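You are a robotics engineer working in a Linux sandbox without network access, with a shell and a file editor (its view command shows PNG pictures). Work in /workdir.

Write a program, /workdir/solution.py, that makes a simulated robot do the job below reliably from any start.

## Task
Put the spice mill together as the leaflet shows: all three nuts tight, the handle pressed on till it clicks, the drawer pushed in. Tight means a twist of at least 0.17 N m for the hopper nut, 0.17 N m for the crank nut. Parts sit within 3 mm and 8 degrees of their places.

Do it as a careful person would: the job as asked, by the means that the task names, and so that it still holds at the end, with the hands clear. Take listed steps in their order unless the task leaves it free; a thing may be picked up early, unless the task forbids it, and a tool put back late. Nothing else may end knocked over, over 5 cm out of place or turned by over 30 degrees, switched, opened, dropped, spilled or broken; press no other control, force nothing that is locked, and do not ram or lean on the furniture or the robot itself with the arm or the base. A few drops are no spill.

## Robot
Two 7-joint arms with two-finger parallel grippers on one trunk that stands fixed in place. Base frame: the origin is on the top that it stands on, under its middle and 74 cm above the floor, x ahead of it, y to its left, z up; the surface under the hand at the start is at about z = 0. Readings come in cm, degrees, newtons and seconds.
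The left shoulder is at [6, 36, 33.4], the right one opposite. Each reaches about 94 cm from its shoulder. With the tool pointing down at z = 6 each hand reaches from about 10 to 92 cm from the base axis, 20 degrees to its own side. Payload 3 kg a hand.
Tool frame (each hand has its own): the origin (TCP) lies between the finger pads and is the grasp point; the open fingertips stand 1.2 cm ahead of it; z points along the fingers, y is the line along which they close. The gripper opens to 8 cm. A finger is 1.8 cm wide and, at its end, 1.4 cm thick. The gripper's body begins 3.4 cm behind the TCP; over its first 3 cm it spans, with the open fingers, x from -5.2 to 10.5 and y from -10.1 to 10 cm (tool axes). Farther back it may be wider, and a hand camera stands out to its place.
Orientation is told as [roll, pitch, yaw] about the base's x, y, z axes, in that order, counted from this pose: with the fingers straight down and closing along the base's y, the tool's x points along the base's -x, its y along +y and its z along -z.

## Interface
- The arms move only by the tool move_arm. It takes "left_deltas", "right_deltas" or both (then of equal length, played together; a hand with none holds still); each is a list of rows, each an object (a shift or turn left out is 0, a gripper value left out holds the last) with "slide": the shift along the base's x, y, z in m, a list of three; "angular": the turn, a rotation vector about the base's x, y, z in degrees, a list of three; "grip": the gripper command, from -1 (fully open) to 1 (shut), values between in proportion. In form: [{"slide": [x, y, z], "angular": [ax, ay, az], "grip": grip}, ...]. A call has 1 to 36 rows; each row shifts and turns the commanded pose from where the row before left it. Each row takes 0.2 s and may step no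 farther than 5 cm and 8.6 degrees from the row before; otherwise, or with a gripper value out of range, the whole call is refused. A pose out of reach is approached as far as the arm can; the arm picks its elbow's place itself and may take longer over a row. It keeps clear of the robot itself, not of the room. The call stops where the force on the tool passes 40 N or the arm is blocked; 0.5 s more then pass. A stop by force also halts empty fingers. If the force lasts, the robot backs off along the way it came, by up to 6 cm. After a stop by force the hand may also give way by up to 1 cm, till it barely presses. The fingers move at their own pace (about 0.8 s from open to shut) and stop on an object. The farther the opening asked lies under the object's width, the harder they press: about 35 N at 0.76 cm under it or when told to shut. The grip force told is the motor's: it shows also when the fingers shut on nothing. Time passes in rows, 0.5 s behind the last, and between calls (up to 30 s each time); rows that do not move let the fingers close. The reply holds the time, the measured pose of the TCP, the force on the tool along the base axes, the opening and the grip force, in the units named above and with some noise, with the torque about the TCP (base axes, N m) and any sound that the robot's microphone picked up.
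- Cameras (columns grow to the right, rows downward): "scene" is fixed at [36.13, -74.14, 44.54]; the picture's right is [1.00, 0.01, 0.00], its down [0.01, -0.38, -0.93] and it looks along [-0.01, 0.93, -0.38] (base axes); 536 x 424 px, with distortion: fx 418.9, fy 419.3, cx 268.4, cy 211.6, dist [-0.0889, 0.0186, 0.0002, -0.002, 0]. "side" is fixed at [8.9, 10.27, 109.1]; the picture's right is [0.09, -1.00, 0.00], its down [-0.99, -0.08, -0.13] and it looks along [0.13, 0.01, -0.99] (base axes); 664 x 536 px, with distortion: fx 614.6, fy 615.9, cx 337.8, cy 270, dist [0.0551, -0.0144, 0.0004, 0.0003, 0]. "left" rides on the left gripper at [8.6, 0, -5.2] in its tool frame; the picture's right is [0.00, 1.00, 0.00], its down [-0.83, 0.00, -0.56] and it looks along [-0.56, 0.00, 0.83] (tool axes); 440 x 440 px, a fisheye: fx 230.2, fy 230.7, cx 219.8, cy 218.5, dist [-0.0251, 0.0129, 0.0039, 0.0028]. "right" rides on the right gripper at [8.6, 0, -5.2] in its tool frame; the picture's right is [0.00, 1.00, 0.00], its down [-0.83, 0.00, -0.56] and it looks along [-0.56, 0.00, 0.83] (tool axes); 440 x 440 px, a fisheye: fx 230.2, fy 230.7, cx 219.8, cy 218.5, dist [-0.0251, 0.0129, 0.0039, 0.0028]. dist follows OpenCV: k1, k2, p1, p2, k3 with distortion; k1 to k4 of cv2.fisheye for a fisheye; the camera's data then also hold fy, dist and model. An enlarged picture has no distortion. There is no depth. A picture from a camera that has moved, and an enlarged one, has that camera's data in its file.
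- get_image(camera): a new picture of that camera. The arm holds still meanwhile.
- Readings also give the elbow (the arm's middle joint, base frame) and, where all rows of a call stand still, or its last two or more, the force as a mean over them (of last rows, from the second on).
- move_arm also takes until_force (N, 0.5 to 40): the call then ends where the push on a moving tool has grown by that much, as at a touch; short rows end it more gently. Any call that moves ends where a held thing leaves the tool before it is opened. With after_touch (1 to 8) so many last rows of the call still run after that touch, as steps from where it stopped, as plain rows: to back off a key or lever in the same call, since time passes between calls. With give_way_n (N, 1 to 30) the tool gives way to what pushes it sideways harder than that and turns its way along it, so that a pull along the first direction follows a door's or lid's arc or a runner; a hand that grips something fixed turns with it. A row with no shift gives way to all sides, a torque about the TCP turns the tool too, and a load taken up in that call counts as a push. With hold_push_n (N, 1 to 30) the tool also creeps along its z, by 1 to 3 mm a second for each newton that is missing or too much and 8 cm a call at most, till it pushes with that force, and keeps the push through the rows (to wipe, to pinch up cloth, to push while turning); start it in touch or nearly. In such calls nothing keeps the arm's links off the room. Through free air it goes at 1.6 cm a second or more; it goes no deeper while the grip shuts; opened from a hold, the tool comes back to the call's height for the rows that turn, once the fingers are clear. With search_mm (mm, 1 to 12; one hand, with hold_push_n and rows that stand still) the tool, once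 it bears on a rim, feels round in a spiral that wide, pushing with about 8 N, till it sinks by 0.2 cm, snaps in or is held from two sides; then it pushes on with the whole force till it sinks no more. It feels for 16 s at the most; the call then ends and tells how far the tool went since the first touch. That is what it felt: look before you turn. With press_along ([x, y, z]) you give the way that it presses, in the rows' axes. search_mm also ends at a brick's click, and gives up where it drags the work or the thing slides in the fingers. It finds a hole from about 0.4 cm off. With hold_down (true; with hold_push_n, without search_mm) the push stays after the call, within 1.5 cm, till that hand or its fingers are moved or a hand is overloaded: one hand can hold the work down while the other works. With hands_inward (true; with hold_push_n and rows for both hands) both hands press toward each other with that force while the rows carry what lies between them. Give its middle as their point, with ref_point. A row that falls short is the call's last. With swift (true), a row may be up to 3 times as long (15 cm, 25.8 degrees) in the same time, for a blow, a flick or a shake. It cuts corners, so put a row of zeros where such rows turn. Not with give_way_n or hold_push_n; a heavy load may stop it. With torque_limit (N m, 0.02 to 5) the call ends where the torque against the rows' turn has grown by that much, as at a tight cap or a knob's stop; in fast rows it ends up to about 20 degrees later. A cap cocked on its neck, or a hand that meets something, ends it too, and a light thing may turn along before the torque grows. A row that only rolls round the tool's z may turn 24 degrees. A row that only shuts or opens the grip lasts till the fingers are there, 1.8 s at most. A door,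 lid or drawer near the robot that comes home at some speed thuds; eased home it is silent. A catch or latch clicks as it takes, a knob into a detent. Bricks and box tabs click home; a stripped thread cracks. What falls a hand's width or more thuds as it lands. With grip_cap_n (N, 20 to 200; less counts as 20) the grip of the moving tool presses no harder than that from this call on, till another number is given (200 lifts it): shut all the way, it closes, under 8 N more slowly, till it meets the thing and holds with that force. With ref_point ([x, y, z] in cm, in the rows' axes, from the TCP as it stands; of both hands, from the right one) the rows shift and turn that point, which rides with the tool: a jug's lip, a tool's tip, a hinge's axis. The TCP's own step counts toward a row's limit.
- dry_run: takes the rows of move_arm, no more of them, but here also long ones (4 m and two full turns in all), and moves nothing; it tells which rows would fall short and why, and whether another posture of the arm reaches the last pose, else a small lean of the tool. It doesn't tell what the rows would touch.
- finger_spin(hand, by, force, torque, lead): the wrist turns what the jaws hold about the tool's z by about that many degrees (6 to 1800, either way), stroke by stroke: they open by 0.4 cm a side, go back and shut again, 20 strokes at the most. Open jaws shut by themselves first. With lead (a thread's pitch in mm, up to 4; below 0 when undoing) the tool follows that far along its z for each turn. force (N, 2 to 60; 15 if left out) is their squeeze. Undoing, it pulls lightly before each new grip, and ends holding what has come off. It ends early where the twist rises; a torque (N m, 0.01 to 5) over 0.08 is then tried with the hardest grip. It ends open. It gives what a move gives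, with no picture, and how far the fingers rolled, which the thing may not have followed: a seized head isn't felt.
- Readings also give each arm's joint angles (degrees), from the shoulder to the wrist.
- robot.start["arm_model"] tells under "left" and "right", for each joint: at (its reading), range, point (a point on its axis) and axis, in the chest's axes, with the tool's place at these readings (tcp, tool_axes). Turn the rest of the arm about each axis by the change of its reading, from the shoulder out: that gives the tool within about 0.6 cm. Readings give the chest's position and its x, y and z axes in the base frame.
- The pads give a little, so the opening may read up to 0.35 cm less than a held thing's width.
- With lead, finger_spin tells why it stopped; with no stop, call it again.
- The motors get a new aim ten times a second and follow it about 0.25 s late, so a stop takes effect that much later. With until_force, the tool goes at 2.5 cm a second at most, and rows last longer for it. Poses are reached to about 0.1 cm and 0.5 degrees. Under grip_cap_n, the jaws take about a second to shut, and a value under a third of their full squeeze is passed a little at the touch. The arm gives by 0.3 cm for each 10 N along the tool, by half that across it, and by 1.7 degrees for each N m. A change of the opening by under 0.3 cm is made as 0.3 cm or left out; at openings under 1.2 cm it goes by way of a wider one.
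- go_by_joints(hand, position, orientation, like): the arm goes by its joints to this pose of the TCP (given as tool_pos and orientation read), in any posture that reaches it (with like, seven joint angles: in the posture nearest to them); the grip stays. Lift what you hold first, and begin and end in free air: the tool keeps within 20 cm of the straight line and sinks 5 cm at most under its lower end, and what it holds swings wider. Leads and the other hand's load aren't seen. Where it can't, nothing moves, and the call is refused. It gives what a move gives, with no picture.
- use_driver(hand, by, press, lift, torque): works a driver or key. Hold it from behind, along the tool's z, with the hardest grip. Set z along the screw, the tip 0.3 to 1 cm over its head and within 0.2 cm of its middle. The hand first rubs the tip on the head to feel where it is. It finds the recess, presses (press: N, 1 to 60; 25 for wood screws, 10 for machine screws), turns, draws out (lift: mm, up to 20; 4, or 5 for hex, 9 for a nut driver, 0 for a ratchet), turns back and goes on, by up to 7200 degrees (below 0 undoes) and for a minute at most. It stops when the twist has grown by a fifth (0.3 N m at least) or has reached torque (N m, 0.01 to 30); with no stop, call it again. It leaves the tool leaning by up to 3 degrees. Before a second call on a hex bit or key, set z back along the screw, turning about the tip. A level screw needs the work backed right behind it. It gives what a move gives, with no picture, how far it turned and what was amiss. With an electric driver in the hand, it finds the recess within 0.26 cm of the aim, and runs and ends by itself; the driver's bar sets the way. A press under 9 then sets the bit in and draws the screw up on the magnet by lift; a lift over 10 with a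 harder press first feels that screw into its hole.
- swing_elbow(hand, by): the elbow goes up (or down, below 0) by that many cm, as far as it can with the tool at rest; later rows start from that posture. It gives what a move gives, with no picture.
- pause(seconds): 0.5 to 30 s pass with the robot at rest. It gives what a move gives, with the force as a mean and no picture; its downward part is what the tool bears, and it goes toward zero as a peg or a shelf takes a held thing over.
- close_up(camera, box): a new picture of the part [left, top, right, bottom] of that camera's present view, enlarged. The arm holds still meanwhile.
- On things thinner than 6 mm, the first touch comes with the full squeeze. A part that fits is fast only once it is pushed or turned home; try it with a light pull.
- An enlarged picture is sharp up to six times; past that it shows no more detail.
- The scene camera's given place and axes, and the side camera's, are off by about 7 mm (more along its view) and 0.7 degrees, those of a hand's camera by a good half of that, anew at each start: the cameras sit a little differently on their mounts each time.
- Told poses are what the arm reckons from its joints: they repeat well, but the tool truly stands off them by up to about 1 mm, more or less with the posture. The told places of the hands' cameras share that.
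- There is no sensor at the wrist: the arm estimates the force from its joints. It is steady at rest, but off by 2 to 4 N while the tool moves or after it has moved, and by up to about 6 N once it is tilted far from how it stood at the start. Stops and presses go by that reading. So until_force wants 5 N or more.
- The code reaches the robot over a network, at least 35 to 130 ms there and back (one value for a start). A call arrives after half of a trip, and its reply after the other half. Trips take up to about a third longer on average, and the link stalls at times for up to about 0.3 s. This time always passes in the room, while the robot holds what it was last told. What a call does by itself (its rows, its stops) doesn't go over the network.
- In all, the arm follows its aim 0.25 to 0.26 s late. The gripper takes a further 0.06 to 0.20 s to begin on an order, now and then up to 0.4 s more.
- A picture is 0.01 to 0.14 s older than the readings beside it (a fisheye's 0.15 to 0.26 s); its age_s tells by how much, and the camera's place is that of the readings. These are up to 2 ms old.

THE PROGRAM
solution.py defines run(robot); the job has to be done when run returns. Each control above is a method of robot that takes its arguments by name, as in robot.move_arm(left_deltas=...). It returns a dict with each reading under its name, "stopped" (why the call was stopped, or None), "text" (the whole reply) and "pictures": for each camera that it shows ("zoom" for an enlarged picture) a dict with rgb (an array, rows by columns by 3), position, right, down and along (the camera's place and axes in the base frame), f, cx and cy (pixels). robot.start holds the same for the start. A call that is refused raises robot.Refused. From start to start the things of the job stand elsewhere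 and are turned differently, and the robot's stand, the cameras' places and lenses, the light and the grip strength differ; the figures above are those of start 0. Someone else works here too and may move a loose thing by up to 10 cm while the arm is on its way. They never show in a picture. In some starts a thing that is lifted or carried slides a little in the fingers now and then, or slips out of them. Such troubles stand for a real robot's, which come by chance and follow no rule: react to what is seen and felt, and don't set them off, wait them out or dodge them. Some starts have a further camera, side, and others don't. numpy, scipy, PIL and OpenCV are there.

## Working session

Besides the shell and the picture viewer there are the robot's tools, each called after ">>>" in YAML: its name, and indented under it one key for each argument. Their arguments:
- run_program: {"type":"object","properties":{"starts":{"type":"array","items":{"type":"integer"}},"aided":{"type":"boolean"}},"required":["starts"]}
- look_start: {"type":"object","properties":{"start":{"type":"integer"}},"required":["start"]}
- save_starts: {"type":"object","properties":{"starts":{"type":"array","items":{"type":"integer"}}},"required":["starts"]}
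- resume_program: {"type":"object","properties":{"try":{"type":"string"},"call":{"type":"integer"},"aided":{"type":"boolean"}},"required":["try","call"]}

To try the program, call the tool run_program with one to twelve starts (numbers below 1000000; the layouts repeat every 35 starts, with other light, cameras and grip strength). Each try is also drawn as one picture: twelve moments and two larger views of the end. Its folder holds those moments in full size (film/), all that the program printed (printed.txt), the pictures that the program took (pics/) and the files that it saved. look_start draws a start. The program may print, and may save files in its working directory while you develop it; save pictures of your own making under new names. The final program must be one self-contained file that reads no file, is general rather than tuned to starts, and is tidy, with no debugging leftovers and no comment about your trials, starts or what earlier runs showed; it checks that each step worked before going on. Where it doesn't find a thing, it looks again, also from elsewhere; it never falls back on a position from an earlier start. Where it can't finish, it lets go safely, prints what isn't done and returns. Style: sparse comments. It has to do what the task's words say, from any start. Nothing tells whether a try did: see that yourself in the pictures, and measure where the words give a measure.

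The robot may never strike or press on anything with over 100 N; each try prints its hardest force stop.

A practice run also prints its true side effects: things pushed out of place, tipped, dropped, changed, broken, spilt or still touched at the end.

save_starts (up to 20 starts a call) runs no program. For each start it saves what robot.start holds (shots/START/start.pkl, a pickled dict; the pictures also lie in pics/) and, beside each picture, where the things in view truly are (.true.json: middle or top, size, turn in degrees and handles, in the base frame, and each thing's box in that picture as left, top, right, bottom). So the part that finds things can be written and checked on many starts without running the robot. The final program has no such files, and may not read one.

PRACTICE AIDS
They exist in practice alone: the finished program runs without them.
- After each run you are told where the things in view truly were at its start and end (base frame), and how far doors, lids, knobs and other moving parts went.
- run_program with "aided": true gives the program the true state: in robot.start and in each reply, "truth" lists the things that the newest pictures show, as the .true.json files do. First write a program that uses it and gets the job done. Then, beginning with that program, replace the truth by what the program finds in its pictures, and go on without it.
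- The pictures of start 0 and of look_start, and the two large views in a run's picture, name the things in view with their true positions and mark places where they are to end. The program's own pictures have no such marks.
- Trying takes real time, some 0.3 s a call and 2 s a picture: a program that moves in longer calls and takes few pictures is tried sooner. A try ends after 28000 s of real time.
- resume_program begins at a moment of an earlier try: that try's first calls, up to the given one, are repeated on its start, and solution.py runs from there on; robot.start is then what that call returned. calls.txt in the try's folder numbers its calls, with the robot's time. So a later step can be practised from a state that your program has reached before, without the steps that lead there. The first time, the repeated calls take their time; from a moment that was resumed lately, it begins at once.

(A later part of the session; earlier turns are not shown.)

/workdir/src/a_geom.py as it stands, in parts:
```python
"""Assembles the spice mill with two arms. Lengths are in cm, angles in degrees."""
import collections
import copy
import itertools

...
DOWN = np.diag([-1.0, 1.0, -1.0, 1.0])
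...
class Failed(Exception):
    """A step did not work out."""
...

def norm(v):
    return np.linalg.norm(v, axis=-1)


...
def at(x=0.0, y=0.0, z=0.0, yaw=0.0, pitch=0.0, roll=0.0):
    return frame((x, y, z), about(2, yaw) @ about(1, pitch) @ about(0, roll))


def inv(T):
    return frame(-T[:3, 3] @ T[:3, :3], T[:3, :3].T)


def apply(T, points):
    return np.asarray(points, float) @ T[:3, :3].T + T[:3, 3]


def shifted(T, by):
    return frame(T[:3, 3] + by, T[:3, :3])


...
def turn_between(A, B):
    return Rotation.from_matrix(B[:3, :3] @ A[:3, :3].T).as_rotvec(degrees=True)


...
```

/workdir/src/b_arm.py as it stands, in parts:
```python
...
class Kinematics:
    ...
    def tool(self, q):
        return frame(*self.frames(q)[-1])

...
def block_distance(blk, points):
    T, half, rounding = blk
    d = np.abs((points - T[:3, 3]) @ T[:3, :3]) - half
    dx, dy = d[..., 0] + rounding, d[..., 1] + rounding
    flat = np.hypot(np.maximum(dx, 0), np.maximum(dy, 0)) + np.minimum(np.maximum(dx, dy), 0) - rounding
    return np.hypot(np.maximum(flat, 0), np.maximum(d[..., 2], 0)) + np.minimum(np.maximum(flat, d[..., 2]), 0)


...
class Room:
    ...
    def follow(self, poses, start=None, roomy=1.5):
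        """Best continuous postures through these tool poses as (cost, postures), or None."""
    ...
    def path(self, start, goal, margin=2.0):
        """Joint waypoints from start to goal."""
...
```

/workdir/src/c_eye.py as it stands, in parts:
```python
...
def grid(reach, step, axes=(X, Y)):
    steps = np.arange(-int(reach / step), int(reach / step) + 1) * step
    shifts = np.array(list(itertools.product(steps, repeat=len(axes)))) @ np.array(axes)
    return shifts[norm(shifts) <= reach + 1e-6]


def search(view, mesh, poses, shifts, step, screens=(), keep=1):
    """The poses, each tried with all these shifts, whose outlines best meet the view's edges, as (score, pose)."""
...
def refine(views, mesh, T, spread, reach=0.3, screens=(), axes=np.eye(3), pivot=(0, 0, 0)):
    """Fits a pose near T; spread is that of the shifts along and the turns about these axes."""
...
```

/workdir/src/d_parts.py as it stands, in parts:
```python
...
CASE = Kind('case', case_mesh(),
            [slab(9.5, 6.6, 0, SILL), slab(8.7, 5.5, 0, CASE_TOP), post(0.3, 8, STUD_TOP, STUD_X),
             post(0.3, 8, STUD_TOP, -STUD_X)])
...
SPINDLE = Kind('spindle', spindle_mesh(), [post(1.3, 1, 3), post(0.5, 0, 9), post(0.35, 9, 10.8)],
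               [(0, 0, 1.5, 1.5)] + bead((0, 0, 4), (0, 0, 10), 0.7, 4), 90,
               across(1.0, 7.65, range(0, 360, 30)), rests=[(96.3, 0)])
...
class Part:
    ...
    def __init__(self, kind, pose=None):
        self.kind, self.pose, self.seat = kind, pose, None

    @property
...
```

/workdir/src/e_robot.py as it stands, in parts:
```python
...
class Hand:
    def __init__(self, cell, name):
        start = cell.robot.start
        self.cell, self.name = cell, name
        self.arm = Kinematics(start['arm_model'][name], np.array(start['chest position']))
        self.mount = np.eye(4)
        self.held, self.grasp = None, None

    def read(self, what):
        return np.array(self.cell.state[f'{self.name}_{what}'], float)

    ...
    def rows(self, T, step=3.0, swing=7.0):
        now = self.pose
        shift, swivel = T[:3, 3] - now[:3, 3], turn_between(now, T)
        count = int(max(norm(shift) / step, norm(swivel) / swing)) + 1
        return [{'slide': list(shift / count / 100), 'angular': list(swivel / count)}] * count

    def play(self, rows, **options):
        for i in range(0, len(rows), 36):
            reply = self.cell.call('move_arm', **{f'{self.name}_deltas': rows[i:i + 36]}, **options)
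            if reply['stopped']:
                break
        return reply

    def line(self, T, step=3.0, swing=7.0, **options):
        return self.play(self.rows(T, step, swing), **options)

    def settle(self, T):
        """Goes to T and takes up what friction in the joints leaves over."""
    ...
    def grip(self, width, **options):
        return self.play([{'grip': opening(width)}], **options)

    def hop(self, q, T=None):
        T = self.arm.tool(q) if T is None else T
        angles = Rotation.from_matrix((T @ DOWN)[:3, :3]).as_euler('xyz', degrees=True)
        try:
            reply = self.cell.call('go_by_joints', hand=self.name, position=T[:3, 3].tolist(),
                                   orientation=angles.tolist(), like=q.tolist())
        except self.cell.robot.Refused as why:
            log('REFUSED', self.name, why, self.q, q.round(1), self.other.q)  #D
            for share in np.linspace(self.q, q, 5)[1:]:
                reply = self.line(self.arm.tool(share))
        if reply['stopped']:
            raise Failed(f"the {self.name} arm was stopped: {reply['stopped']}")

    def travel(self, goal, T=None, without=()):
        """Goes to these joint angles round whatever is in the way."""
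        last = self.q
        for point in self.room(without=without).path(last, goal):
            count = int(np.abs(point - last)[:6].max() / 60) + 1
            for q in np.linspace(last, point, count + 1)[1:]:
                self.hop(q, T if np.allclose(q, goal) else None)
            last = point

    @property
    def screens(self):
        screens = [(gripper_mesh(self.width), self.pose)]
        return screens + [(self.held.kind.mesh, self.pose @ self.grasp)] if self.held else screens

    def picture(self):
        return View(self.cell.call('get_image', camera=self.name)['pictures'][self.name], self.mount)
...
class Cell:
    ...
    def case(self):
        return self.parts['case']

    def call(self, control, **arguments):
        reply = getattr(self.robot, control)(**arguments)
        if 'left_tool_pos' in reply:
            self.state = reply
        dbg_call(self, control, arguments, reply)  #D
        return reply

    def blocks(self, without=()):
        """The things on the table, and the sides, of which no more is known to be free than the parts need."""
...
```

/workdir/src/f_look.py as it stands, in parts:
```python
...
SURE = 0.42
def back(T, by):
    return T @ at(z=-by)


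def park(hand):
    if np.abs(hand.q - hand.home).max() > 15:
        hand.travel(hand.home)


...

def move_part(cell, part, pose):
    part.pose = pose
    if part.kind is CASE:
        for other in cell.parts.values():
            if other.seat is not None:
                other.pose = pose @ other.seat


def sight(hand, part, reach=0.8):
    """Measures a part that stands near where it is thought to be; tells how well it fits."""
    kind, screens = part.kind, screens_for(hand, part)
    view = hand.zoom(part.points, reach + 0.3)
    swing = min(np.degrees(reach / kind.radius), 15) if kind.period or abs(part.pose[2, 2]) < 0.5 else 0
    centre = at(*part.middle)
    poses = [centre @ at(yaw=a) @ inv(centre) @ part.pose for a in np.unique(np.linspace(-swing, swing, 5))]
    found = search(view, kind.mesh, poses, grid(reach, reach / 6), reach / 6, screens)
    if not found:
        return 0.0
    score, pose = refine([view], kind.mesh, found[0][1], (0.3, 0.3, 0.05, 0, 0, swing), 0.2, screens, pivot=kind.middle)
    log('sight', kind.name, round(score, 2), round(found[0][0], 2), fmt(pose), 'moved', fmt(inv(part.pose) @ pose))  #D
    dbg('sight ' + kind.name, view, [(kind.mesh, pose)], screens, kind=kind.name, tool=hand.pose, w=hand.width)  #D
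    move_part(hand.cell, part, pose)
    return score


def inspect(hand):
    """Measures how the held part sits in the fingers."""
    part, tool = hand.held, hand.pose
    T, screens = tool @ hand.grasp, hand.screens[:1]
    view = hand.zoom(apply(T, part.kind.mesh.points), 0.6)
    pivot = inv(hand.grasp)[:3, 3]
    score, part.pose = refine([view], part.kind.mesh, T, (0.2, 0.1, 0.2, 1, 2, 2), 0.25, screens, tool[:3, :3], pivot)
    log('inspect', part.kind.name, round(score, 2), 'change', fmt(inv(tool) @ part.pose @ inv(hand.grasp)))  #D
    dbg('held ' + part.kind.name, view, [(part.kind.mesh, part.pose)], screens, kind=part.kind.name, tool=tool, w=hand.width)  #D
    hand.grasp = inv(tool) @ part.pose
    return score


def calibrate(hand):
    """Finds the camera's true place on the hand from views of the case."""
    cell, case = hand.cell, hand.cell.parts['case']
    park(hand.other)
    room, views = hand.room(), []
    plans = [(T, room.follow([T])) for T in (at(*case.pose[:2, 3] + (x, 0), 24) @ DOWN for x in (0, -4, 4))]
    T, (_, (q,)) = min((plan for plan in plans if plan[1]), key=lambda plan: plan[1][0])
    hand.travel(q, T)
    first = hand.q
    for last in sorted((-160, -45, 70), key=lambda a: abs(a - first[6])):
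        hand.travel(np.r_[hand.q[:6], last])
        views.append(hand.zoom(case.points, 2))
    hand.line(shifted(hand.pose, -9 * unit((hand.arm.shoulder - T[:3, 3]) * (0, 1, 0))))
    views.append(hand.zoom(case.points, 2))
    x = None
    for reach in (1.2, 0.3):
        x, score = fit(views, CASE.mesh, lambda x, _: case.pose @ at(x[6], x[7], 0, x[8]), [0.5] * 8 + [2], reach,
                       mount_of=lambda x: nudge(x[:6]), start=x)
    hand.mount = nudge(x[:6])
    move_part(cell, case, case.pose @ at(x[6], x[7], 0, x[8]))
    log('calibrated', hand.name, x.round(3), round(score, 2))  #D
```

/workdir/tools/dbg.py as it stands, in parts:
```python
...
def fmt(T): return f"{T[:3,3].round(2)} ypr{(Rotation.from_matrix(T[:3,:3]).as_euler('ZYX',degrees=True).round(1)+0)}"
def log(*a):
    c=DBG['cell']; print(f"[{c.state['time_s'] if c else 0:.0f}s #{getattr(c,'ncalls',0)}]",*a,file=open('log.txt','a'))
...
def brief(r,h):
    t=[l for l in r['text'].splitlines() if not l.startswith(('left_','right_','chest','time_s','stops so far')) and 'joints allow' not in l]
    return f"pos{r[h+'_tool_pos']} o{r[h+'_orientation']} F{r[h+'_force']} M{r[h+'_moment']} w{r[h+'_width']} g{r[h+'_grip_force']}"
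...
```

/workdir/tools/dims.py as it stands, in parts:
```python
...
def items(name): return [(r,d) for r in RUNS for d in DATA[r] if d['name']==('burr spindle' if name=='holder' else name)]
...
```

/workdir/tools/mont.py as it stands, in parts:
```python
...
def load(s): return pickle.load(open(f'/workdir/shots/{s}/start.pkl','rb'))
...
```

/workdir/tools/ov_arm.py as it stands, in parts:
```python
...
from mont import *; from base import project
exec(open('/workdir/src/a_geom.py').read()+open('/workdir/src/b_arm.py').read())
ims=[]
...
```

View /workdir/v/map.png

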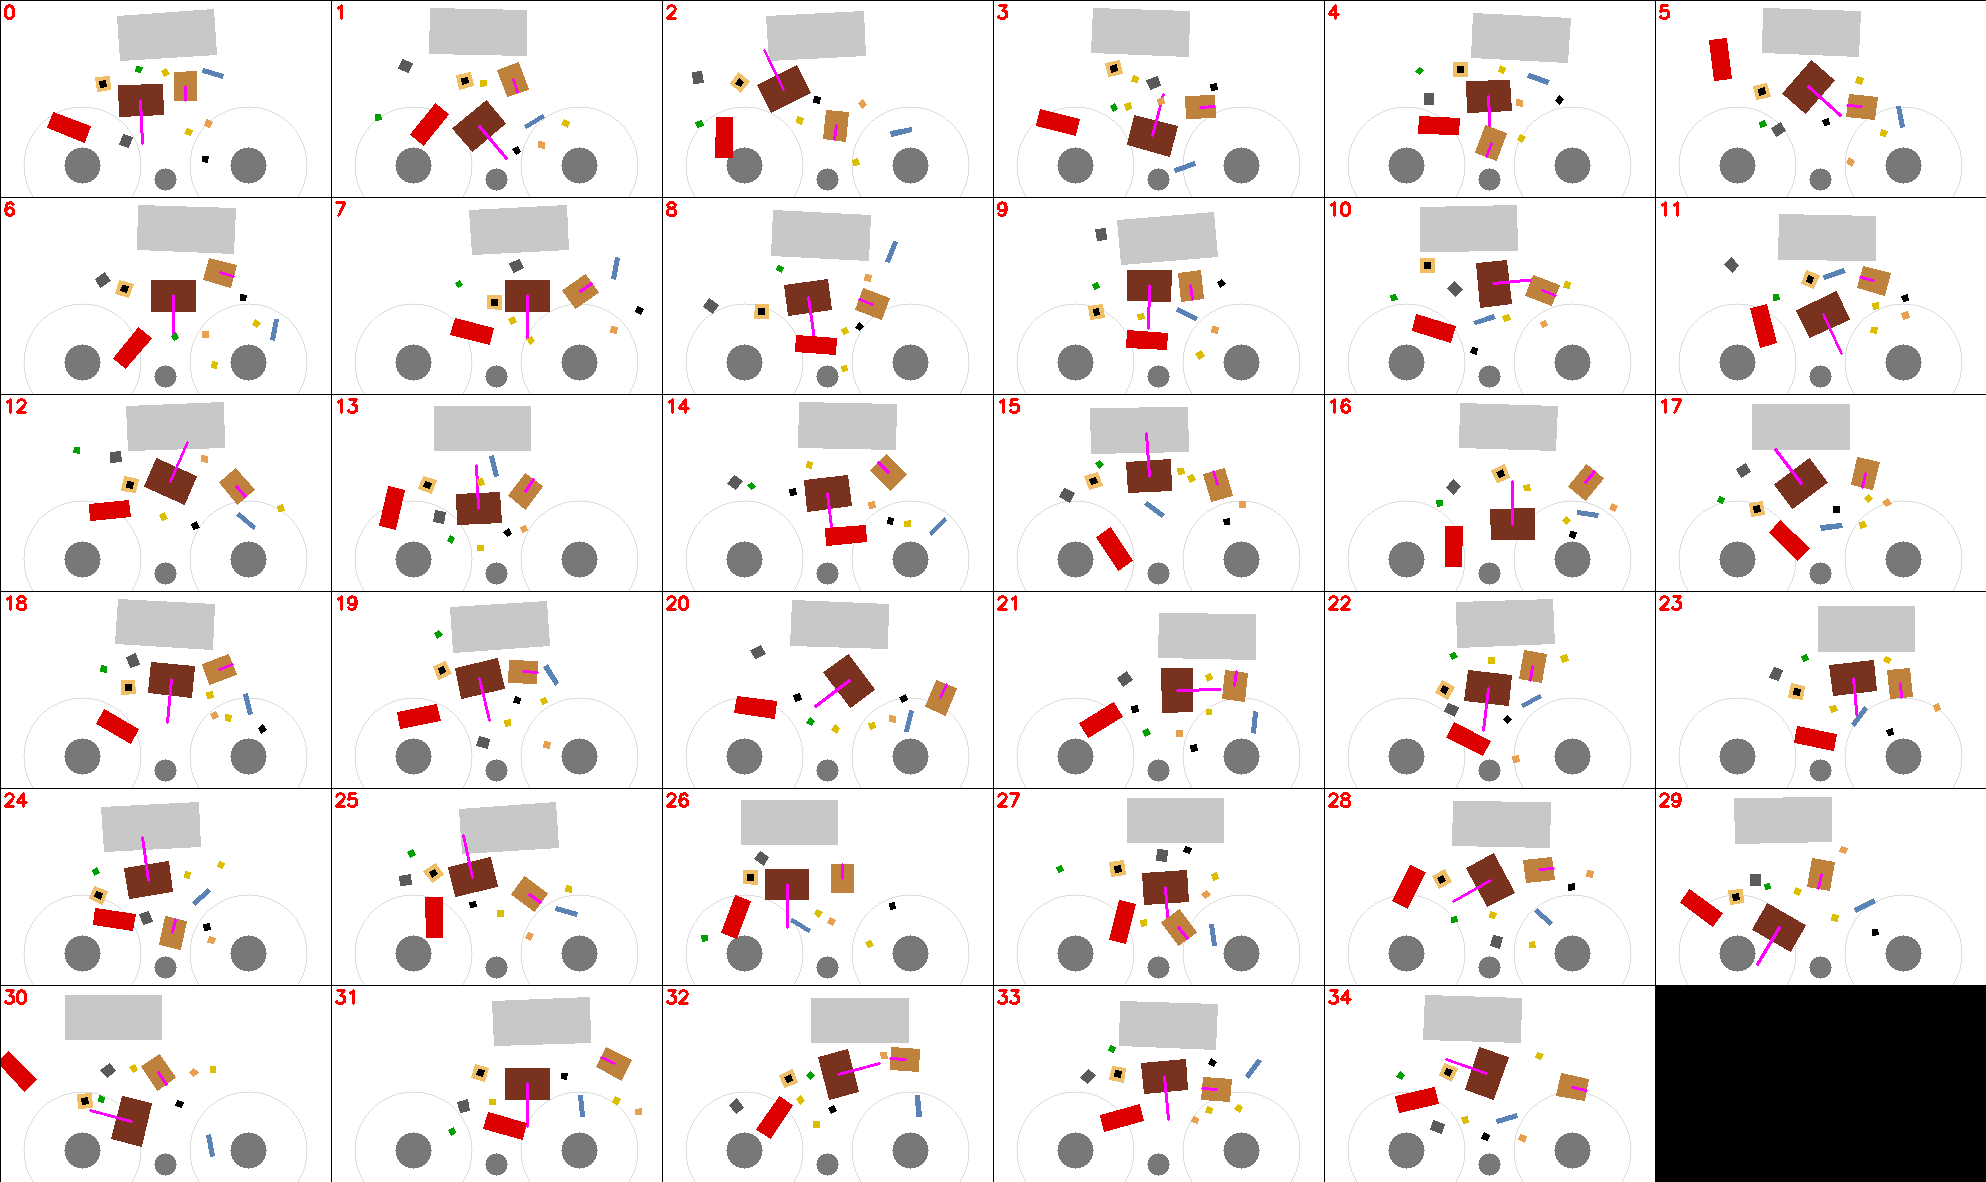

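```bash
cd /workdir && ls shots/0 shots/0/pics && python3 - <<'E'
import cv2,glob,numpy as np
ims=[]
for s in range(35):
    f=glob.glob(f'shots/{s}/pics/*scene.png')[0]; im=cv2.imread(f)[120:424,40:536]
    im=cv2.resize(im,(280,172),interpolation=cv2.INTER_AREA); cv2.putText(im,str(s),(2,14),0,.5,(0,255,255),1); ims.append(im)
cv2.imwrite('v/m.png',np.vstack([np.hstack(ims[i*5:i*5+5]) for i in range(7)]))
E
```

```text
shots/0:
pics
start.pkl

shots/0/pics:
000_left.json
000_left.png
000_left.true.json
000_right.json
000_right.png
000_right.true.json
000_scene.json
000_scene.png
000_scene.true.json
000_side.json
000_side.png
000_side.true.json
```

View /workdir/v/m.png

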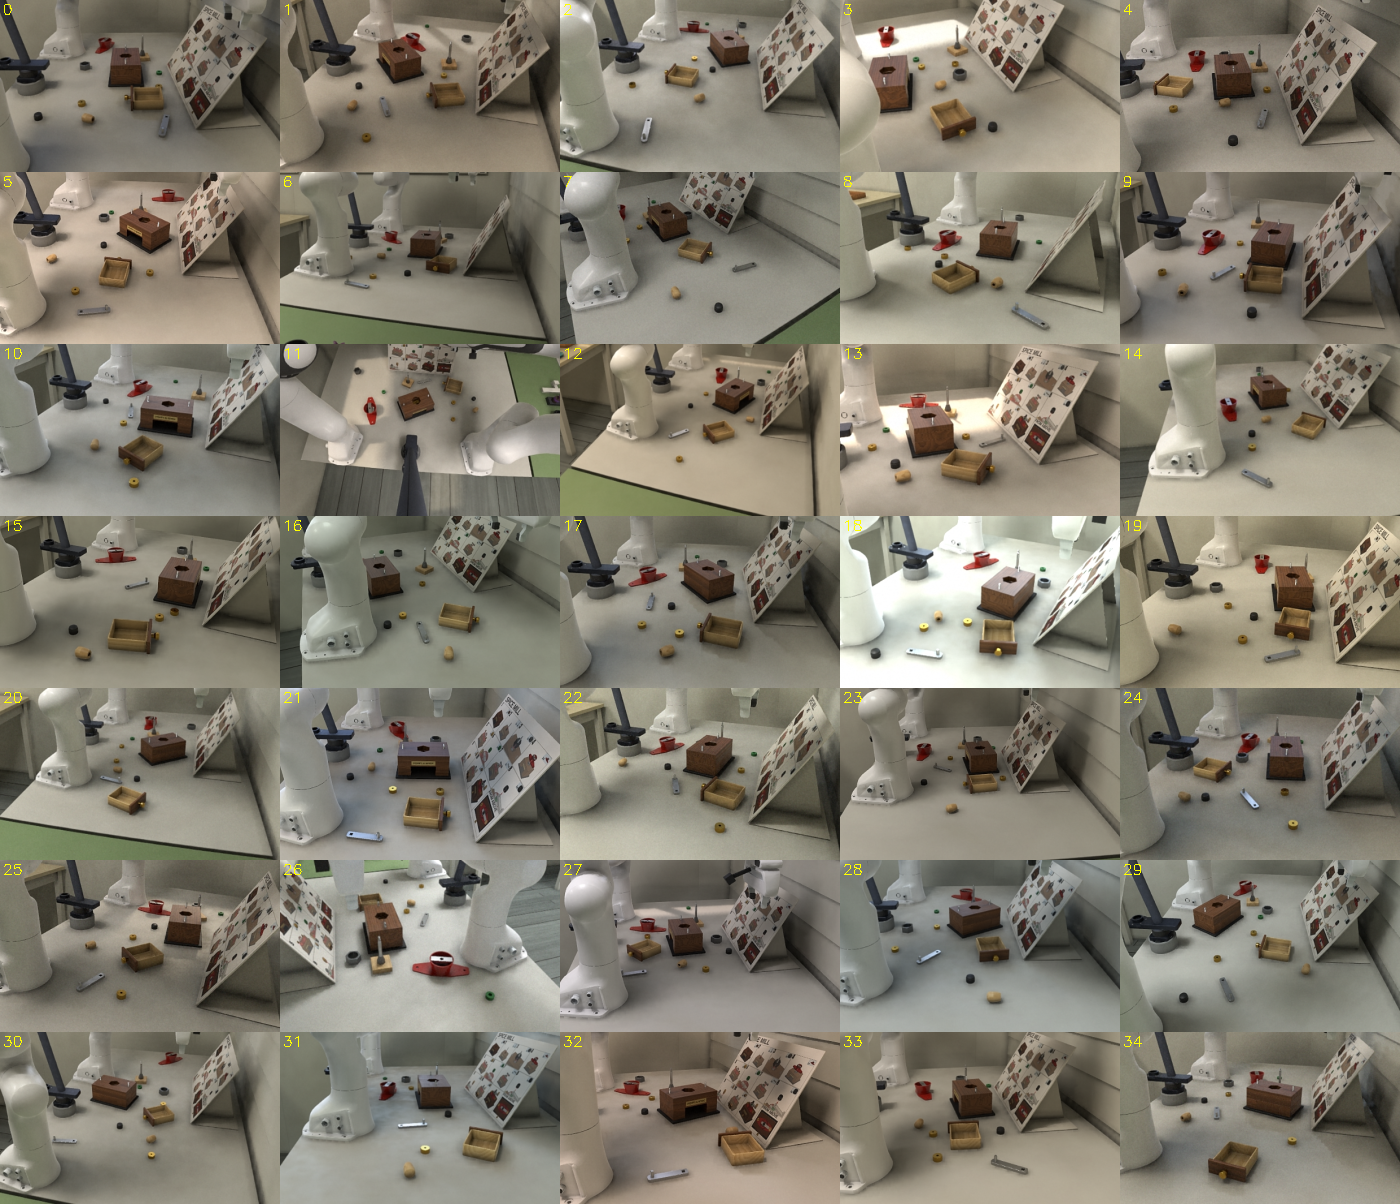

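```bash
cd /workdir && cp -r src src_old1 && python3 - <<'E'
import pickle,numpy as np
for s in range(35):
    d=pickle.load(open(f'shots/{s}/start.pkl','rb'))
    print(s,{k:np.round(v['position']).astype(int).tolist() for k,v in d['pictures'].items() if k in('scene','side')},np.round(d['arm_model']['left']['point'][0],1),np.round(d['chest position'],1))
E
grep -h "says" runs/0[12]*/log.txt | sed 's/^\[[^]]*\] //' | sed 's/[0-9.]\+/N/g' | sort | uniq -c | sort -rn | cut -c1-330 | head -20; tail -30 runs/025_start18/log.txt | cut -c1-260
```

```text
0 {'scene': [36, -74, 45], 'side': [9, 10, 109]} [ 6. 36.  0.] [-0.  -0.  33.4]
1 {'scene': [47, -71, 54], 'side': [6, 3, 108]} [ 6. 36.  0.] [ 0.   0.  33.4]
2 {'scene': [45, -81, 53], 'side': [0, -3, 114]} [ 6. 36.  0.] [-0.  -0.  33.4]
3 {'scene': [12, -71, 52], 'side': [52, -78, 104]} [ 6. 36.  0.] [-0.  -0.  33.4]
4 {'scene': [32, -87, 45], 'side': [5, 65, 79]} [ 6. 36.  0.] [-0.  -0.  33.4]
5 {'scene': [41, -85, 60], 'side': [4, -15, 115]} [ 6. 36.  0.] [ 0.   0.  33.4]
6 {'scene': [60, -132, 39], 'side': [4, 4, 114]} [ 6. 36.  0.] [-0.  -0.  33.4]
7 {'scene': [-1, -98, 54], 'side': [-11, 16, 89]} [ 6. 36.  0.] [-0.   0.  33.4]
8 {'scene': [63, -76, 37], 'side': [-3, 1, 111]} [ 6. 36.  0.] [ 0.  -0.  33.4]
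9 {'scene': [54, -76, 45], 'side': [9, -1, 103]} [ 6. 36.  0.] [-0.  -0.  33.4]
10 {'scene': [56, -77, 46], 'side': [9, -4, 104]} [ 6. 36.  0.] [ 0.   0.  33.4]
11 {'scene': [-9, 1, 88], 'side': [7, -107, 91]} [ 6. 36.  0.] [-0.  -0.  33.4]
12 {'scene': [59, -126, 74], 'side': [9, -70, 94]} [ 6. 36.  0.] [-0.   0.  33.4]
13 {'scene': [19, -68, 37], 'side': [9, 82, 71]} [ 6. 36.  0.] [ 0.  -0.  33.4]
14 {'scene': [11, -95, 46], 'side': [58, -116, 85]} [ 6. 36.  0.] [ 0.  -0.  33.4]
15 {'scene': [60, -77, 46], 'side': [12, -58, 81]} [ 6. 36.  0.] [ 0.  -0.  33.4]
16 {'scene': [0, -96, 51], 'side': [14, -97, 114]} [ 6. 36.  0.] [ 0.   0.  33.4]
17 {'scene': [42, -76, 44], 'side': [0, 67, 74]} [ 6. 36.  0.] [ 0.  -0.  33.4]
18 {'scene': [63, -80, 52], 'side': [16, 63, 72]} [ 6. 36.  0.] [ 0.  -0.  33.4]
19 {'scene': [46, -76, 45], 'side': [11, -3, 108]} [ 6. 36.  0.] [ 0.  -0.  33.4]
20 {'scene': [49, -132, 60], 'side': [-1, 14, 111]} [ 6. 36.  0.] [-0.   0.  33.4]
21 {'scene': [35, -89, 50], 'side': [6, 3, 106]} [ 6. 36.  0.] [-0.  -0.  33.4]
22 {'scene': [60, -80, 42], 'side': [12, -67, 75]} [ 6. 36.  0.] [-0.  -0.  33.4]
23 {'scene': [29, -134, 52], 'side': [-12, 25, 88]} [ 6. 36.  0.] [-0.  -0.  33.4]
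24 {'scene': [48, -81, 48], 'side': [-1, 4, 109]} [ 6. 36.  0.] [ 0.   0.  33.4]
25 {'scene': [58, -78, 45], 'side': [2, 1, 103]} [ 6. 36.  0.] [-0.  -0.  33.4]
26 {'scene': [46, 93, 55], 'side': [1, 12, 110]} [ 6. 36.  0.] [ 0.   0.  33.4]
27 {'scene': [21, -113, 54], 'side': [5, 3, 106]} [ 6. 36.  0.] [-0.   0.  33.4]
28 {'scene': [33, -94, 45], 'side': [0, -19, 113]} [ 6. 36.  0.] [ 0.   0.  33.4]
29 {'scene': [37, -68, 54], 'side': [-1, -4, 106]} [ 6. 36.  0.] [-0.  -0.  33.4]
30 {'scene': [50, -97, 70], 'side': [2, 11, 117]} [ 6. 36.  0.] [-0.  -0.  33.4]
31 {'scene': [21, -112, 37], 'side': [-6, 27, 90]} [ 6. 36.  0.] [ 0.   0.  33.4]
32 {'scene': [16, -90, 37], 'side': [0, -94, 101]} [ 6. 36.  0.] [-0.   0.  33.4]
33 {'scene': [23, -93, 39], 'side': [7, -12, 108]} [ 6. 36.  0.] [-0.  -0.  33.4]
34 {'scene': [46, -89, 40], 'side': [9, -5, 111]} [ 6. 36.  0.] [ 0.  -0.  33.4]
      2 move_arm says ['the left tool went since the first touch: [N, -N, -N]', 'stopped in row N (left hand): it sank and bears again, or is held from two sides; the commanded pose is now the measured one']
      2 move_arm says ["stopped in row N (left hand): the force on the tool changed by as much as was asked; the commanded pose now lies on the row's line, as far along as the tool got"]
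      1 move_arm says ['stopped in row N (left hand): the torque grew by the amount asked; the commanded pose is now the measured one']
      1 move_arm says ['heard: snap']
      1 move_arm says ["stopped in row N (right hand): the force on the tool changed by as much as was asked; the commanded pose now lies on the row's line, as far along as the tool got"]
      1 go_by_joints says ['stopped (left hand): the force on the tool passed its limit at N N (the readings are from after the stop); the commanded pose is now the measured one']
[662s #452] gripped pos[23.85, -20.88, 1.58] o[0.4, -13.7, -57.0] F[1.4, -0.8, -0.3] M[-0.15, 0.16, 0.24] w2.46 g34.6
[663s #454] inspect handle 0.84 change [-0.05  0.1  -0.18] ypr[-0.2  0.4 -0.1]
[668s #458] crank 0.75 [0.25 0.11 0.03] ypr[-0.4 -0.4  0.1]
[668s #460] sight case 0.63 0.61 [39.36 -2.67 -0.02] ypr[-95.9   0.    0. ] moved [ 0.01  0.01 -0.02] ypr[0.6 0.  0. ]
[668s #461] inspect handle 0.81 change [ 0.09 -0.04  0.1 ] ypr[0.1 0.1 0. ]
[671s #463] sight case 0.67 0.62 [39.38 -2.72 -0.05] ypr[-95.9   0.    0. ] moved [ 0.05  0.02 -0.02] ypr[0. 0. 0.]
[671s #464] inspect handle 0.83 change [-0.02  0.02  0.04] ypr[0.1 0.  0. ]
[675s #469] aligned pos[38.3, -10.14, 19.46] o[2.7, 79.8, -114.0] F[1.7, -1.5, -1.7] M[0.01, 0.0, 0.04] w2.46 g34.9
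[676s #470] CHECKPOINT hover
[678s #471] lowered 0.85 pos[38.31, -10.15, 18.28] o[1.0, 79.5, -115.7] F[0.8, -1.7, -0.3] M[-0.14, -0.07, 0.08] w2.46 g35.4
[678s #472] inspect handle 0.85 change [ 0.01 -0.01 -0.04] ypr[-0.1  0.1  0. ]
[678s #473]   TRUE mill crank [38.9, -6.4, 15.5] rel [ 3.73 -0.05 15.5 ] yaw -97.0 0.0 tilt 1 [14.2, 16.7] {}
[678s #473]   TRUE crank nut [39.4, -2.8, 16.1] rel [ 0.1   0.01 16.1 ] yaw 147.0 -116.0 tilt 1 [15.1, 17.1] {}
[678s #473]   TRUE crank handle [38.4, -9.9, 17.9] rel [ 7.27 -0.12 17.9 ] yaw -122.0 -25.0 tilt 1 [16.2, 19.7] {}
[682s #474] 6 -0.20 pos[38.38, -10.19, 17.22] o[1.5, 79.6, -115.2] F[0.7, -0.4, 5.9] M[-0.06, -0.08, -0.11] w2.46 g35.2
[682s #475]   TRUE mill crank [38.9, -6.4, 15.4] rel [ 3.73 -0.05 15.4 ] yaw -97.0 0.0 tilt 1 [14.2, 16.7] {}
[682s #475]   TRUE crank handle [38.5, -10.0, 16.9] rel [ 7.36 -0.   16.9 ] yaw -122.0 -25.0 tilt 1 [15.1, 18.7] {}
[685s #476] 10 -0.24 pos[38.38, -10.18, 17.18] o[2.0, 79.6, -114.7] F[0.7, -1.7, 9.7] M[-0.06, -0.06, -0.07] w2.46 g34.9
[685s #477]   TRUE mill crank [38.9, -6.4, 15.4] rel [ 3.73 -0.05 15.4 ] yaw -97.0 0.0 tilt 1 [14.2, 16.7] {}
[685s #477]   TRUE crank handle [38.5, -10.0, 16.8] rel [ 7.36 -0.   16.8 ] yaw -122.0 -25.0 tilt 1 [15.1, 18.6] {}
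[688s #478] move_arm says ['heard: snap']
[688s #478] 14 -0.35 pos[38.39, -10.19, 17.07] o[1.9, 79.6, -114.9] F[1.6, -0.3, 12.6] M[0.11, -0.03, -0.08] w2.46 g35.1
[688s #479]   TRUE mill crank [38.9, -6.4, 15.4] rel [ 3.73 -0.05 15.4 ] yaw -97.0 0.0 tilt 1 [14.1, 16.7] {}
[688s #479]   TRUE crank handle [38.5, -10.0, 16.7] rel [ 7.36 -0.   16.7 ] yaw -122.0 -25.0 tilt 1 [15.0, 18.5] {}
[691s #480] 20 -0.41 pos[38.47, -10.25, 17.01] o[3.4, 79.6, -113.3] F[-0.1, 0.3, 20.1] M[0.02, -0.08, 0.01] w2.46 g35.2
[691s #481]   TRUE mill crank [39.0, -6.4, 15.4] rel [ 3.72  0.05 15.4 ] yaw -96.0 1.0 tilt 1 [14.1, 16.7] {}
[691s #481]   TRUE crank handle [38.6, -10.0, 16.7] rel [ 7.34  0.1  16.7 ] yaw -122.0 -25.0 tilt 1 [14.9, 18.5] {}
[691s #482] inspect handle 0.74 change [0.01 0.02 0.01] ypr[0.8 0.6 0.1]
[694s #485]   TRUE crank handle [38.6, -10.0, 16.8] rel [ 7.34  0.1  16.8 ] yaw -122.0 -25.0 tilt 1 [15.0, 18.6] {}
[696s #486] CHECKPOINT handle
```

```bash
cd /workdir && python3 - <<'E'
import re
def sub(f,a,b):
    s=open(f).read(); assert s.count(a)==1,(f,a,s.count(a)); open(f,'w').write(s.replace(a,b))
f='src/e_robot.py'
sub(f,"""        self.held, self.grasp = None, None

""","""        self.held, self.grasp, self.span = None, None, 0.0
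        self.way_out = []

""")
sub(f,"""    def play(self, rows, **options):
        for i in range(0, len(rows), 36):
            reply = self.cell.call('move_arm', **{f'{self.name}_deltas': rows[i:i + 36]}, **options)
            if reply['stopped']:
                break
        return reply

    def line(self, T, step=3.0, swing=7.0, **options):
        return self.play(self.rows(T, step, swing), **options)
""","""    def move(self, control, **arguments):
        reply = self.cell.call(control, **arguments)
        if self.held and self.width < min(self.span - 0.3, 0.5 * self.span):
            part, self.held = self.held, None
            part.pose = self.pose @ self.grasp
            raise Failed(f'the {part.kind.name} slipped out of the fingers')
        return reply

    def play(self, rows, **options):
        for i in range(0, len(rows), 36):
            reply = self.move('move_arm', **{f'{self.name}_deltas': rows[i:i + 36]}, **options)
            if reply['stopped']:
                break
        return reply

    def line(self, T, step=3.0, swing=7.0):
        stopped = self.play(self.rows(T, step, swing))['stopped']
        if stopped or norm((self.pose - T)[:3, 3]) > 1:
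            raise Failed(f"the {self.name} hand did not get there: {stopped or 'out of reach'}")

    def touch(self, T, step, force):
        \"\"\"Goes toward T and tells whether it met something on the way.\"\"\"
        return bool(self.play(self.rows(T, step), until_force=force)['stopped'])
""")
sub(f,"""            reply = self.cell.call('go_by_joints', hand=self.name, position=T[:3, 3].tolist(),
                                   orientation=angles.tolist(), like=q.tolist())
""","""            stopped = self.move('go_by_joints', hand=self.name, position=T[:3, 3].tolist(),
                                orientation=angles.tolist(), like=q.tolist())['stopped']
""")
sub(f,"""                reply = self.line(self.arm.tool(share))
        if reply['stopped']:
            raise Failed(f"the {self.name} arm was stopped: {reply['stopped']}")
""","""                self.line(self.arm.tool(share))
        else:
            if stopped:
                raise Failed(f'the {self.name} arm was stopped: {stopped}')
""")
sub(f,"""        last = self.q
        for point in self.room(without=without).path(last, goal):
""","""        last, self.way_out = self.q, []
        for point in self.room(without=without).path(last, goal):
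""")
sub(f,"""                self.hop(q, T if np.allclose(q, goal) else None)
            last = point
""","""                self.hop(q, T if np.allclose(q, goal) else None)
            last = point
        self.way_out = [self.pose]

    def back_out(self):
        \"\"\"Returns to where the last travel ended.\"\"\"
        while self.way_out:
            self.line(self.way_out.pop(), 1.5)
""")
sub(f,"""    def call(self, control, **arguments):
""","""    def place(self, part, pose):
        \"\"\"Notes a part's pose; the case takes the fitted parts along.\"\"\"
        part.pose = pose
        for other in self.parts.values() if part.kind is CASE else ():
            if other.seat is not None:
                other.pose = pose @ other.seat

    @contextlib.contextmanager
    def supposing(self, part, pose):
        before = part.pose
        self.place(part, pose)
        try:
            yield
        finally:
            self.place(part, before)

    def call(self, control, **arguments):
""")
sub('src/a_geom.py',"import collections\n","import collections\nimport contextlib\n")
f='src/f_look.py'
sub(f,"""def move_part(cell, part, pose):
    part.pose = pose
    if part.kind is CASE:
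        for other in cell.parts.values():
            if other.seat is not None:
                other.pose = pose @ other.seat


""","")
sub(f,"""    move_part(hand.cell, part, pose)
    return score
""","""    if score >= SURE:
        hand.cell.place(part, pose)
    return score
""")
sub(f,"move_part(cell, case, case.pose","cell.place(case, case.pose")
sub(f,"""    pivot = inv(hand.grasp)[:3, 3]
    score, part.pose = refine([view], part.kind.mesh, T, (0.2, 0.1, 0.2, 1, 2, 2), 0.25, screens, tool[:3, :3], pivot)
""","""
    def fitted(T, swing):
        spread, pivot = (0.2, 0.1, 0.2, 1, swing, 2), apply(inv(T), tool[:3, 3])
        return refine([view], part.kind.mesh, T, spread, 0.25, screens, tool[:3, :3], pivot)

    score, part.pose = fitted(T, 2)
    if score < 0.6:
        poses = [tool @ at(pitch=pitch) @ hand.grasp for pitch in range(-30, 31, 5)]
        found = search(view, part.kind.mesh, poses, grid(1.2, 0.15, (tool[:3, 0], tool[:3, 2])), 0.15, screens, 3)
        others = [fitted(pose, 4) for _, pose in found]
        score, part.pose = max([(score, part.pose)] + [(s - 0.05, pose) for s, pose in others], key=best)
""")
sub('src/a_geom.py',"""def norm(v):""","""def best(scored):
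    return scored[0]


def norm(v):""")
E
cat > src/g_move.py <<'E'


# ---------------------------------------------------------------- picking and placing

Move = collections.namedtuple('Move', 'cost hand grasp width q_from goal q_to')
# How a part is brought to the case: its seats there, the pitches of the grasp, and the offsets it passes on its way.
Fitting = collections.namedtuple('Fitting', 'seats pitches way')


def grasps(holds, pitches):
    return [(hold @ at(pitch=pitch) @ DOWN @ at(z=-0.35), width) for hold, width in holds for pitch in pitches]


def off_table(grasp, *poses):
    """The grasp, raised on the part till the fingertips clear the table with the part at each of these poses."""
    for pose in poses:
        T = pose @ grasp
        lowest = T[2, 3] + 1.2 * T[2, 2] - 0.9 * abs(T[2, 0]) - 3 * abs(T[2, 1])
        grasp = inv(pose) @ shifted(T, max(0, 0.15 - lowest) * Z)
    return grasp


def spread(width):
    return min(width + 1.6, 8)


def lift_off(part, pose, T):
    """Where the tool goes from T once it holds the part at this pose: off the mill or out of the holder straight up."""
    if pose[2, 3] > 5:
        return shifted(T, max(17.5 - pose[2, 3], 3) * Z)
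    return shifted(T, 5 * Z) if part.kind is SPINDLE else shifted(back(T, 4), Z)


def reach_for(room, part, pose, grasp):
    """Cost and postures for reaching to the part at this pose and away again, or None."""
    T = pose @ grasp
    if T[2, 2] < -0.2 and abs(T[2, 1]) < 0.15:
        return room.follow([back(T, 6), shifted(T, 0.3 * Z), lift_off(part, pose, T)])


def way_in(cell, fitting, seat, grasp):
    return [cell.case.pose @ at(*offset) @ seat @ grasp for offset in fitting.way]


def plan_fitting(cell, part, pose, fitting):
    """The best way to take the part from this pose straight to the case, or None."""
    moves = []
    for hand in cell.hands:
        rooms, at_seat = {}, {}
        for grasp, width in grasps(part.kind.holds, fitting.pitches):
            room = rooms.setdefault(width, hand.room(spread(width), (part,), alone=True))
            grasp = off_table(grasp, pose)
            pick = reach_for(room, part, pose, grasp)
            for seat in fitting.seats if pick else ():
                key = (width, *(seat @ grasp).round(2).ravel())
                if key not in at_seat:
                    at_seat[key] = room.follow(way_in(cell, fitting, seat, grasp))
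                if at_seat[key]:
                    cost, postures = at_seat[key]
                    cost += pick[0] + norm(pick[1][-1] - postures[0]) / 250 + 1 + grasp[2, 2] + width / 10
                    cost += part.grudge(hand, grasp)
                    moves.append(Move(cost, hand, grasp, width, pick[1][0], seat, postures[0]))
    return min(moves, key=best, default=None)


def plan_delivery(hand, fitting):
    """The best way to fit the part as it sits in the fingers, or None."""
    part, grasp, width = hand.held, inv(hand.grasp), hand.span
    hand.held = None
    room = hand.room(width + 1, (part,), alone=True)
    hand.held = part
    plans = [(seat, room.follow(way_in(hand.cell, fitting, seat, grasp))) for seat in fitting.seats]
    return min((Move(plan[0] + norm(plan[1][0] - hand.q) / 100, hand, grasp, width, None, seat, plan[1][0])
                for seat, plan in plans if plan), key=best, default=None)


def free_spots(cell, part):
    """A few places on the table with room for the part and a hand."""
    spots = np.array([(x, y, 0) for x in range(16, 50, 2) for y in range(-44, 46, 2)], float)
    room = np.min([block_distance(blk, spots + h * Z) + (3 if blk[0][2, 3] + blk[1][2] < 2.6 else 0)
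                   for blk in cell.blocks((part,)) + cell.stand for h in (1, 8)], 0) - part.kind.radius
    worth = np.where(room > 4.5, np.minimum(room, 11) - norm(spots - part.middle) / 12, -np.inf)
    for _ in range(5):
        if np.isfinite(worth.max()):
            spot = spots[worth.argmax()]
            yield spot
            worth[norm(spots - spot) < 14] = -np.inf


def rests_for(part, pose):
    """The rests that are no less upright than this pose, the most upright first."""
    return [rest for rest in sorted(part.kind.rests, key=lambda T: -T[2, 2]) if rest[2, 2] > pose[2, 2] - 0.3]


def plan_puts(room, part, grasp, rest, spot):
    for goal in (at(*spot, yaw) @ rest for yaw in range(0, 360, 30)):
        put = reach_for(room, part, goal, grasp)
        if put:
            yield put[0], goal, put[1][-1]


def plan_shifts(cell, part, pose):
    """Ways to set the part down elsewhere."""
    picks = []
    for hand in cell.hands:
        for grasp, width in grasps(part.kind.holds + part.kind.spare, range(0, 360, 10)):
            if (pose @ grasp)[2, 2] < -0.2:
                room = hand.room(spread(width), (part,), alone=True)
                pick = reach_for(room, part, pose, off_table(grasp, pose))
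                if pick:
                    extra = 1 + (pose @ grasp)[2, 2] + part.grudge(hand, grasp)
                    picks.append((pick[0] + extra, extra, hand, grasp, width, room))
    picks.sort(key=best)
    for rest, spot in itertools.product(rests_for(part, pose), list(free_spots(cell, part))):
        moves = []
        usable = [p for p in picks if (rest @ p[3])[2, 2] < -0.2 and abs((rest @ p[3])[2, 1]) < 0.15]
        for _, extra, hand, grasp, width, room in usable[:8]:
            grasp = off_table(grasp, pose, rest)
            pick = reach_for(room, part, pose, grasp)
            for cost, goal, q in plan_puts(room, part, grasp, rest, spot) if pick else ():
                cost += pick[0] + extra + norm(pick[1][-1] - q) / 250
                moves.append(Move(cost, hand, grasp, width, pick[1][0], goal, q))
        yield from sorted(moves, key=best)[:2]


def plan_shift(cell, part, pose, fitting, depth):
    """A move on the table after which the part can be fitted with at most depth more such moves."""
    plans = []
    for move in itertools.islice(plan_shifts(cell, part, pose), 12):
        then = plan_shift(cell, part, move.goal, fitting, depth - 1) if depth else \
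            plan_fitting(cell, part, move.goal, fitting)
        if then:
            plans.append(move._replace(cost=move.cost + then.cost))
        if len(plans) == (1 if depth else 6):
            break
    return min(plans, key=best, default=None)


def take(part, move):
    hand = move.hand
    park(hand.other)
    part.tried.append((hand, move.grasp))
    hand.grip(spread(move.width))
    hand.travel(move.q_from, back(part.pose @ move.grasp, 6))
    if sight(hand, part) < SURE:
        raise Failed(f'the {part.kind.name} is not where it was')
    T = part.pose @ move.grasp
    hand.line(back(T, 3))
    if hand.touch(T, 0.5, 12) and norm((hand.pose - T)[:3, 3]) > 0.5:
        raise Failed(f'the fingers met something at the {part.kind.name}')
    hand.settle(T)
    hand.grip(0)
    log('gripped', brief(hand.cell.state, hand.name))  #D
    if not -0.45 < hand.width - move.width < 0.3:
        hand.grip(spread(move.width))
        raise Failed(f'the fingers missed the {part.kind.name}')
    hand.held, hand.grasp, hand.span = part, inv(hand.pose) @ part.pose, hand.width
    hand.grasp[1, 3] = inv(move.grasp)[1, 3]
    hand.way_out = [lift_off(part, part.pose, hand.pose)]
    hand.back_out()
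    inspect(hand)


def let_go(hand, width, seat=None):
    part, hand.held = hand.held, None
    part.seat, part.pose = seat, hand.pose @ hand.grasp if seat is None else hand.cell.case.pose @ seat
    hand.grip(min(width, 8))


def put(hand, goal, q):
    part = hand.held
    hand.travel(q, lift_off(part, goal, goal @ inv(hand.grasp)))
    inspect(hand)
    T = goal @ inv(hand.grasp)
    hand.line(shifted(T, Z))
    hand.touch(shifted(T, -0.1 * Z), 0.2, 6)
    log('put', brief(hand.cell.state, hand.name))  #D
    let_go(hand, spread(hand.span))
    part.pose = goal
    hand.line(back(hand.pose, 6))
    hand.way_out = []


def set_down(hand):
    """Puts the held part on the table, to be taken anew."""
    part, hand.held = hand.held, None
    room = hand.room(spread(hand.span), (part,))
    hand.held = part
    for rest, spot in itertools.product(rests_for(part, DOWN), list(free_spots(hand.cell, part))):
        plans = list(plan_puts(room, part, off_table(inv(hand.grasp), rest), rest, spot))
        if plans:
            return put(hand, *min(plans, key=lambda plan: plan[0] + norm(plan[2] - hand.q) / 100)[1:])
    raise Failed(f'no place to put the {part.kind.name} down')


def fetch(cell, part, fitting):
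    """Brings the part before its seat, setting it down on the way if it needs another grasp."""
    move = None
    for hand in cell.hands:
        if hand.held is part:
            move = plan_delivery(hand, fitting)
            if not move:
                set_down(hand)
    for _ in range(0 if move else 4):
        move = plan_fitting(cell, part, part.pose, fitting)
        if move:
            log('fit plan', part.kind.name, move.hand.name, round(move.cost, 2), move.width, fmt(move.grasp @ DOWN))  #D
            take(part, move)
            break
        shift = next(filter(None, (plan_shift(cell, part, part.pose, fitting, depth) for depth in range(3))), None)
        if not shift:
            break
        log('shift plan', part.kind.name, shift.hand.name, round(shift.cost, 2), fmt(part.pose @ shift.grasp @ DOWN), fmt(shift.goal))  #D
        take(part, shift)
        put(shift.hand, shift.goal, shift.q_to)
    if not move:
        raise Failed(f'no way to bring the {part.kind.name} to its place')
    move.hand.travel(move.q_to, way_in(cell, fitting, move.goal, move.grasp)[0])
    return move


def seat_pose(hand, seat):
    return hand.cell.case.pose @ seat @ inv(hand.grasp)


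def line_up(move, offset):
    """Holds the part at this offset from its seat, going by pictures of both."""
    hand, cell = move.hand, move.hand.cell
    for reach in (0.8, 0.4):
        if sight(hand, cell.case, reach) < SURE:
            raise Failed('the case is not where it was')
        if inspect(hand) < SURE:
            raise Failed(f'the {hand.held.kind.name} is not seen well in the fingers')
        slip = hand.grasp @ move.grasp
        if norm(slip[:3, 3]) > 0.8 or norm(turn_between(np.eye(4), slip)) > 10:
            raise Failed(f'the {hand.held.kind.name} has shifted in the fingers')
        hand.settle(seat_pose(hand, at(*offset) @ move.goal))
    hand.way_out.append(hand.pose)
    log('aligned', brief(hand.cell.state, hand.name))  #D


def height_over(hand, seat):
    return hand.pose[2, 3] - seat_pose(hand, seat)[2, 3]


def feel_in(hand, seat, height, slack=0.35):
    """Lowers the held part to this height over its seat, feeling round where it bears on a rim."""
    hand.touch(shifted(seat_pose(hand, seat), (height - 0.15) * Z), 0.15, 6)
    log('lowered', round(height_over(hand, seat), 2), brief(hand.cell.state, hand.name))  #D
    for _ in range(2):
        if height_over(hand, seat) > height + slack:
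            hand.play([{}] * 5, hold_push_n=8, search_mm=3, press_along=[0, 0, -1])
            log('felt', round(height_over(hand, seat), 2), brief(hand.cell.state, hand.name))  #D
    if height_over(hand, seat) > height + slack:
        raise Failed(f'the {hand.held.kind.name} does not go in')
E
python3 - <<'E'
def sub(f,a,b):
    s=open(f).read(); assert s.count(a)==1,(f,a,s.count(a)); open(f,'w').write(s.replace(a,b))
f='/workdir/src/d_parts.py'
sub(f,"""        self.kind, self.pose, self.seat = kind, pose, None
""","""        self.kind, self.pose, self.seat, self.tried = kind, pose, None, []

    def grudge(self, hand, grasp):
        \"\"\"An extra cost for grasps like those already tried.\"\"\"
        return sum(0.4 for h, g in self.tried if h is hand and norm(turn_between(g, grasp)) < 25)
""")
E
grep -n "lowered\|felt\|aligned" runs/0{16,19,20,21,22}*/log.txt | cut -c1-200 | head -30
```

```text
runs/020_start18/log.txt:9:[339s #249] aligned pos[39.48, -2.81, 18.2] o[-0.5, 18.7, -56.9] F[1.6, -0.3, -1.5] M[-0.05, 0.18, -0.03] w2.15 g34.4
runs/020_start18/log.txt:11:[345s #250] lowered 0.24 pos[39.53, -2.82, 14.8] o[-0.1, 19.3, -56.7] F[1.0, -0.8, 0.6] M[-0.1, 0.13, 0.1] w2.15 g35.3
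runs/020_start18/log.txt:13:[351s #251] felt 0.19 pos[39.67, -2.9, 14.75] o[-0.3, 19.4, -56.4] F[1.1, 0.1, -0.5] M[-0.12, 0.23, 0.29] w2.15 g34.8
runs/022_start18/log.txt:13:[375s #280] aligned pos[40.72, -2.4, 17.96] o[0.8, 0.0, -169.7] F[1.0, 1.2, -2.9] M[-0.3, 0.23, 0.09] w1.72 g35.7
runs/022_start18/log.txt:15:[380s #282] lowered 0.1 pos[40.83, -2.41, 15.76] o[0.8, -0.1, -169.2] F[1.3, 0.9, 1.4] M[-0.3, 0.2, 0.17] w1.72 g35.0
runs/022_start18/log.txt:40:[438s #329] aligned pos[39.42, -2.56, 18.38] o[0.2, 0.0, -96.7] F[0.4, -0.1, -0.1] M[-0.26, 0.2, 0.08] w2.41 g34.8
runs/022_start18/log.txt:42:[440s #330] lowered 1.08 pos[39.32, -2.56, 17.51] o[0.4, -0.4, -96.7] F[1.2, -1.3, -0.1] M[-0.12, 0.18, 0.24] w2.41 g35.5
runs/022_start18/log.txt:44:[443s #331] felt 0.58 pos[39.38, -2.76, 17.01] o[0.1, -0.2, -96.7] F[1.8, 1.1, -0.7] M[-0.15, 0.3, 0.39] w2.41 g34.6grep: runs/016*/log.txt: No such file or directory
grep: runs/019*/log.txt: No such file or directory
grep: runs/021*/log.txt: No such file or directory
```

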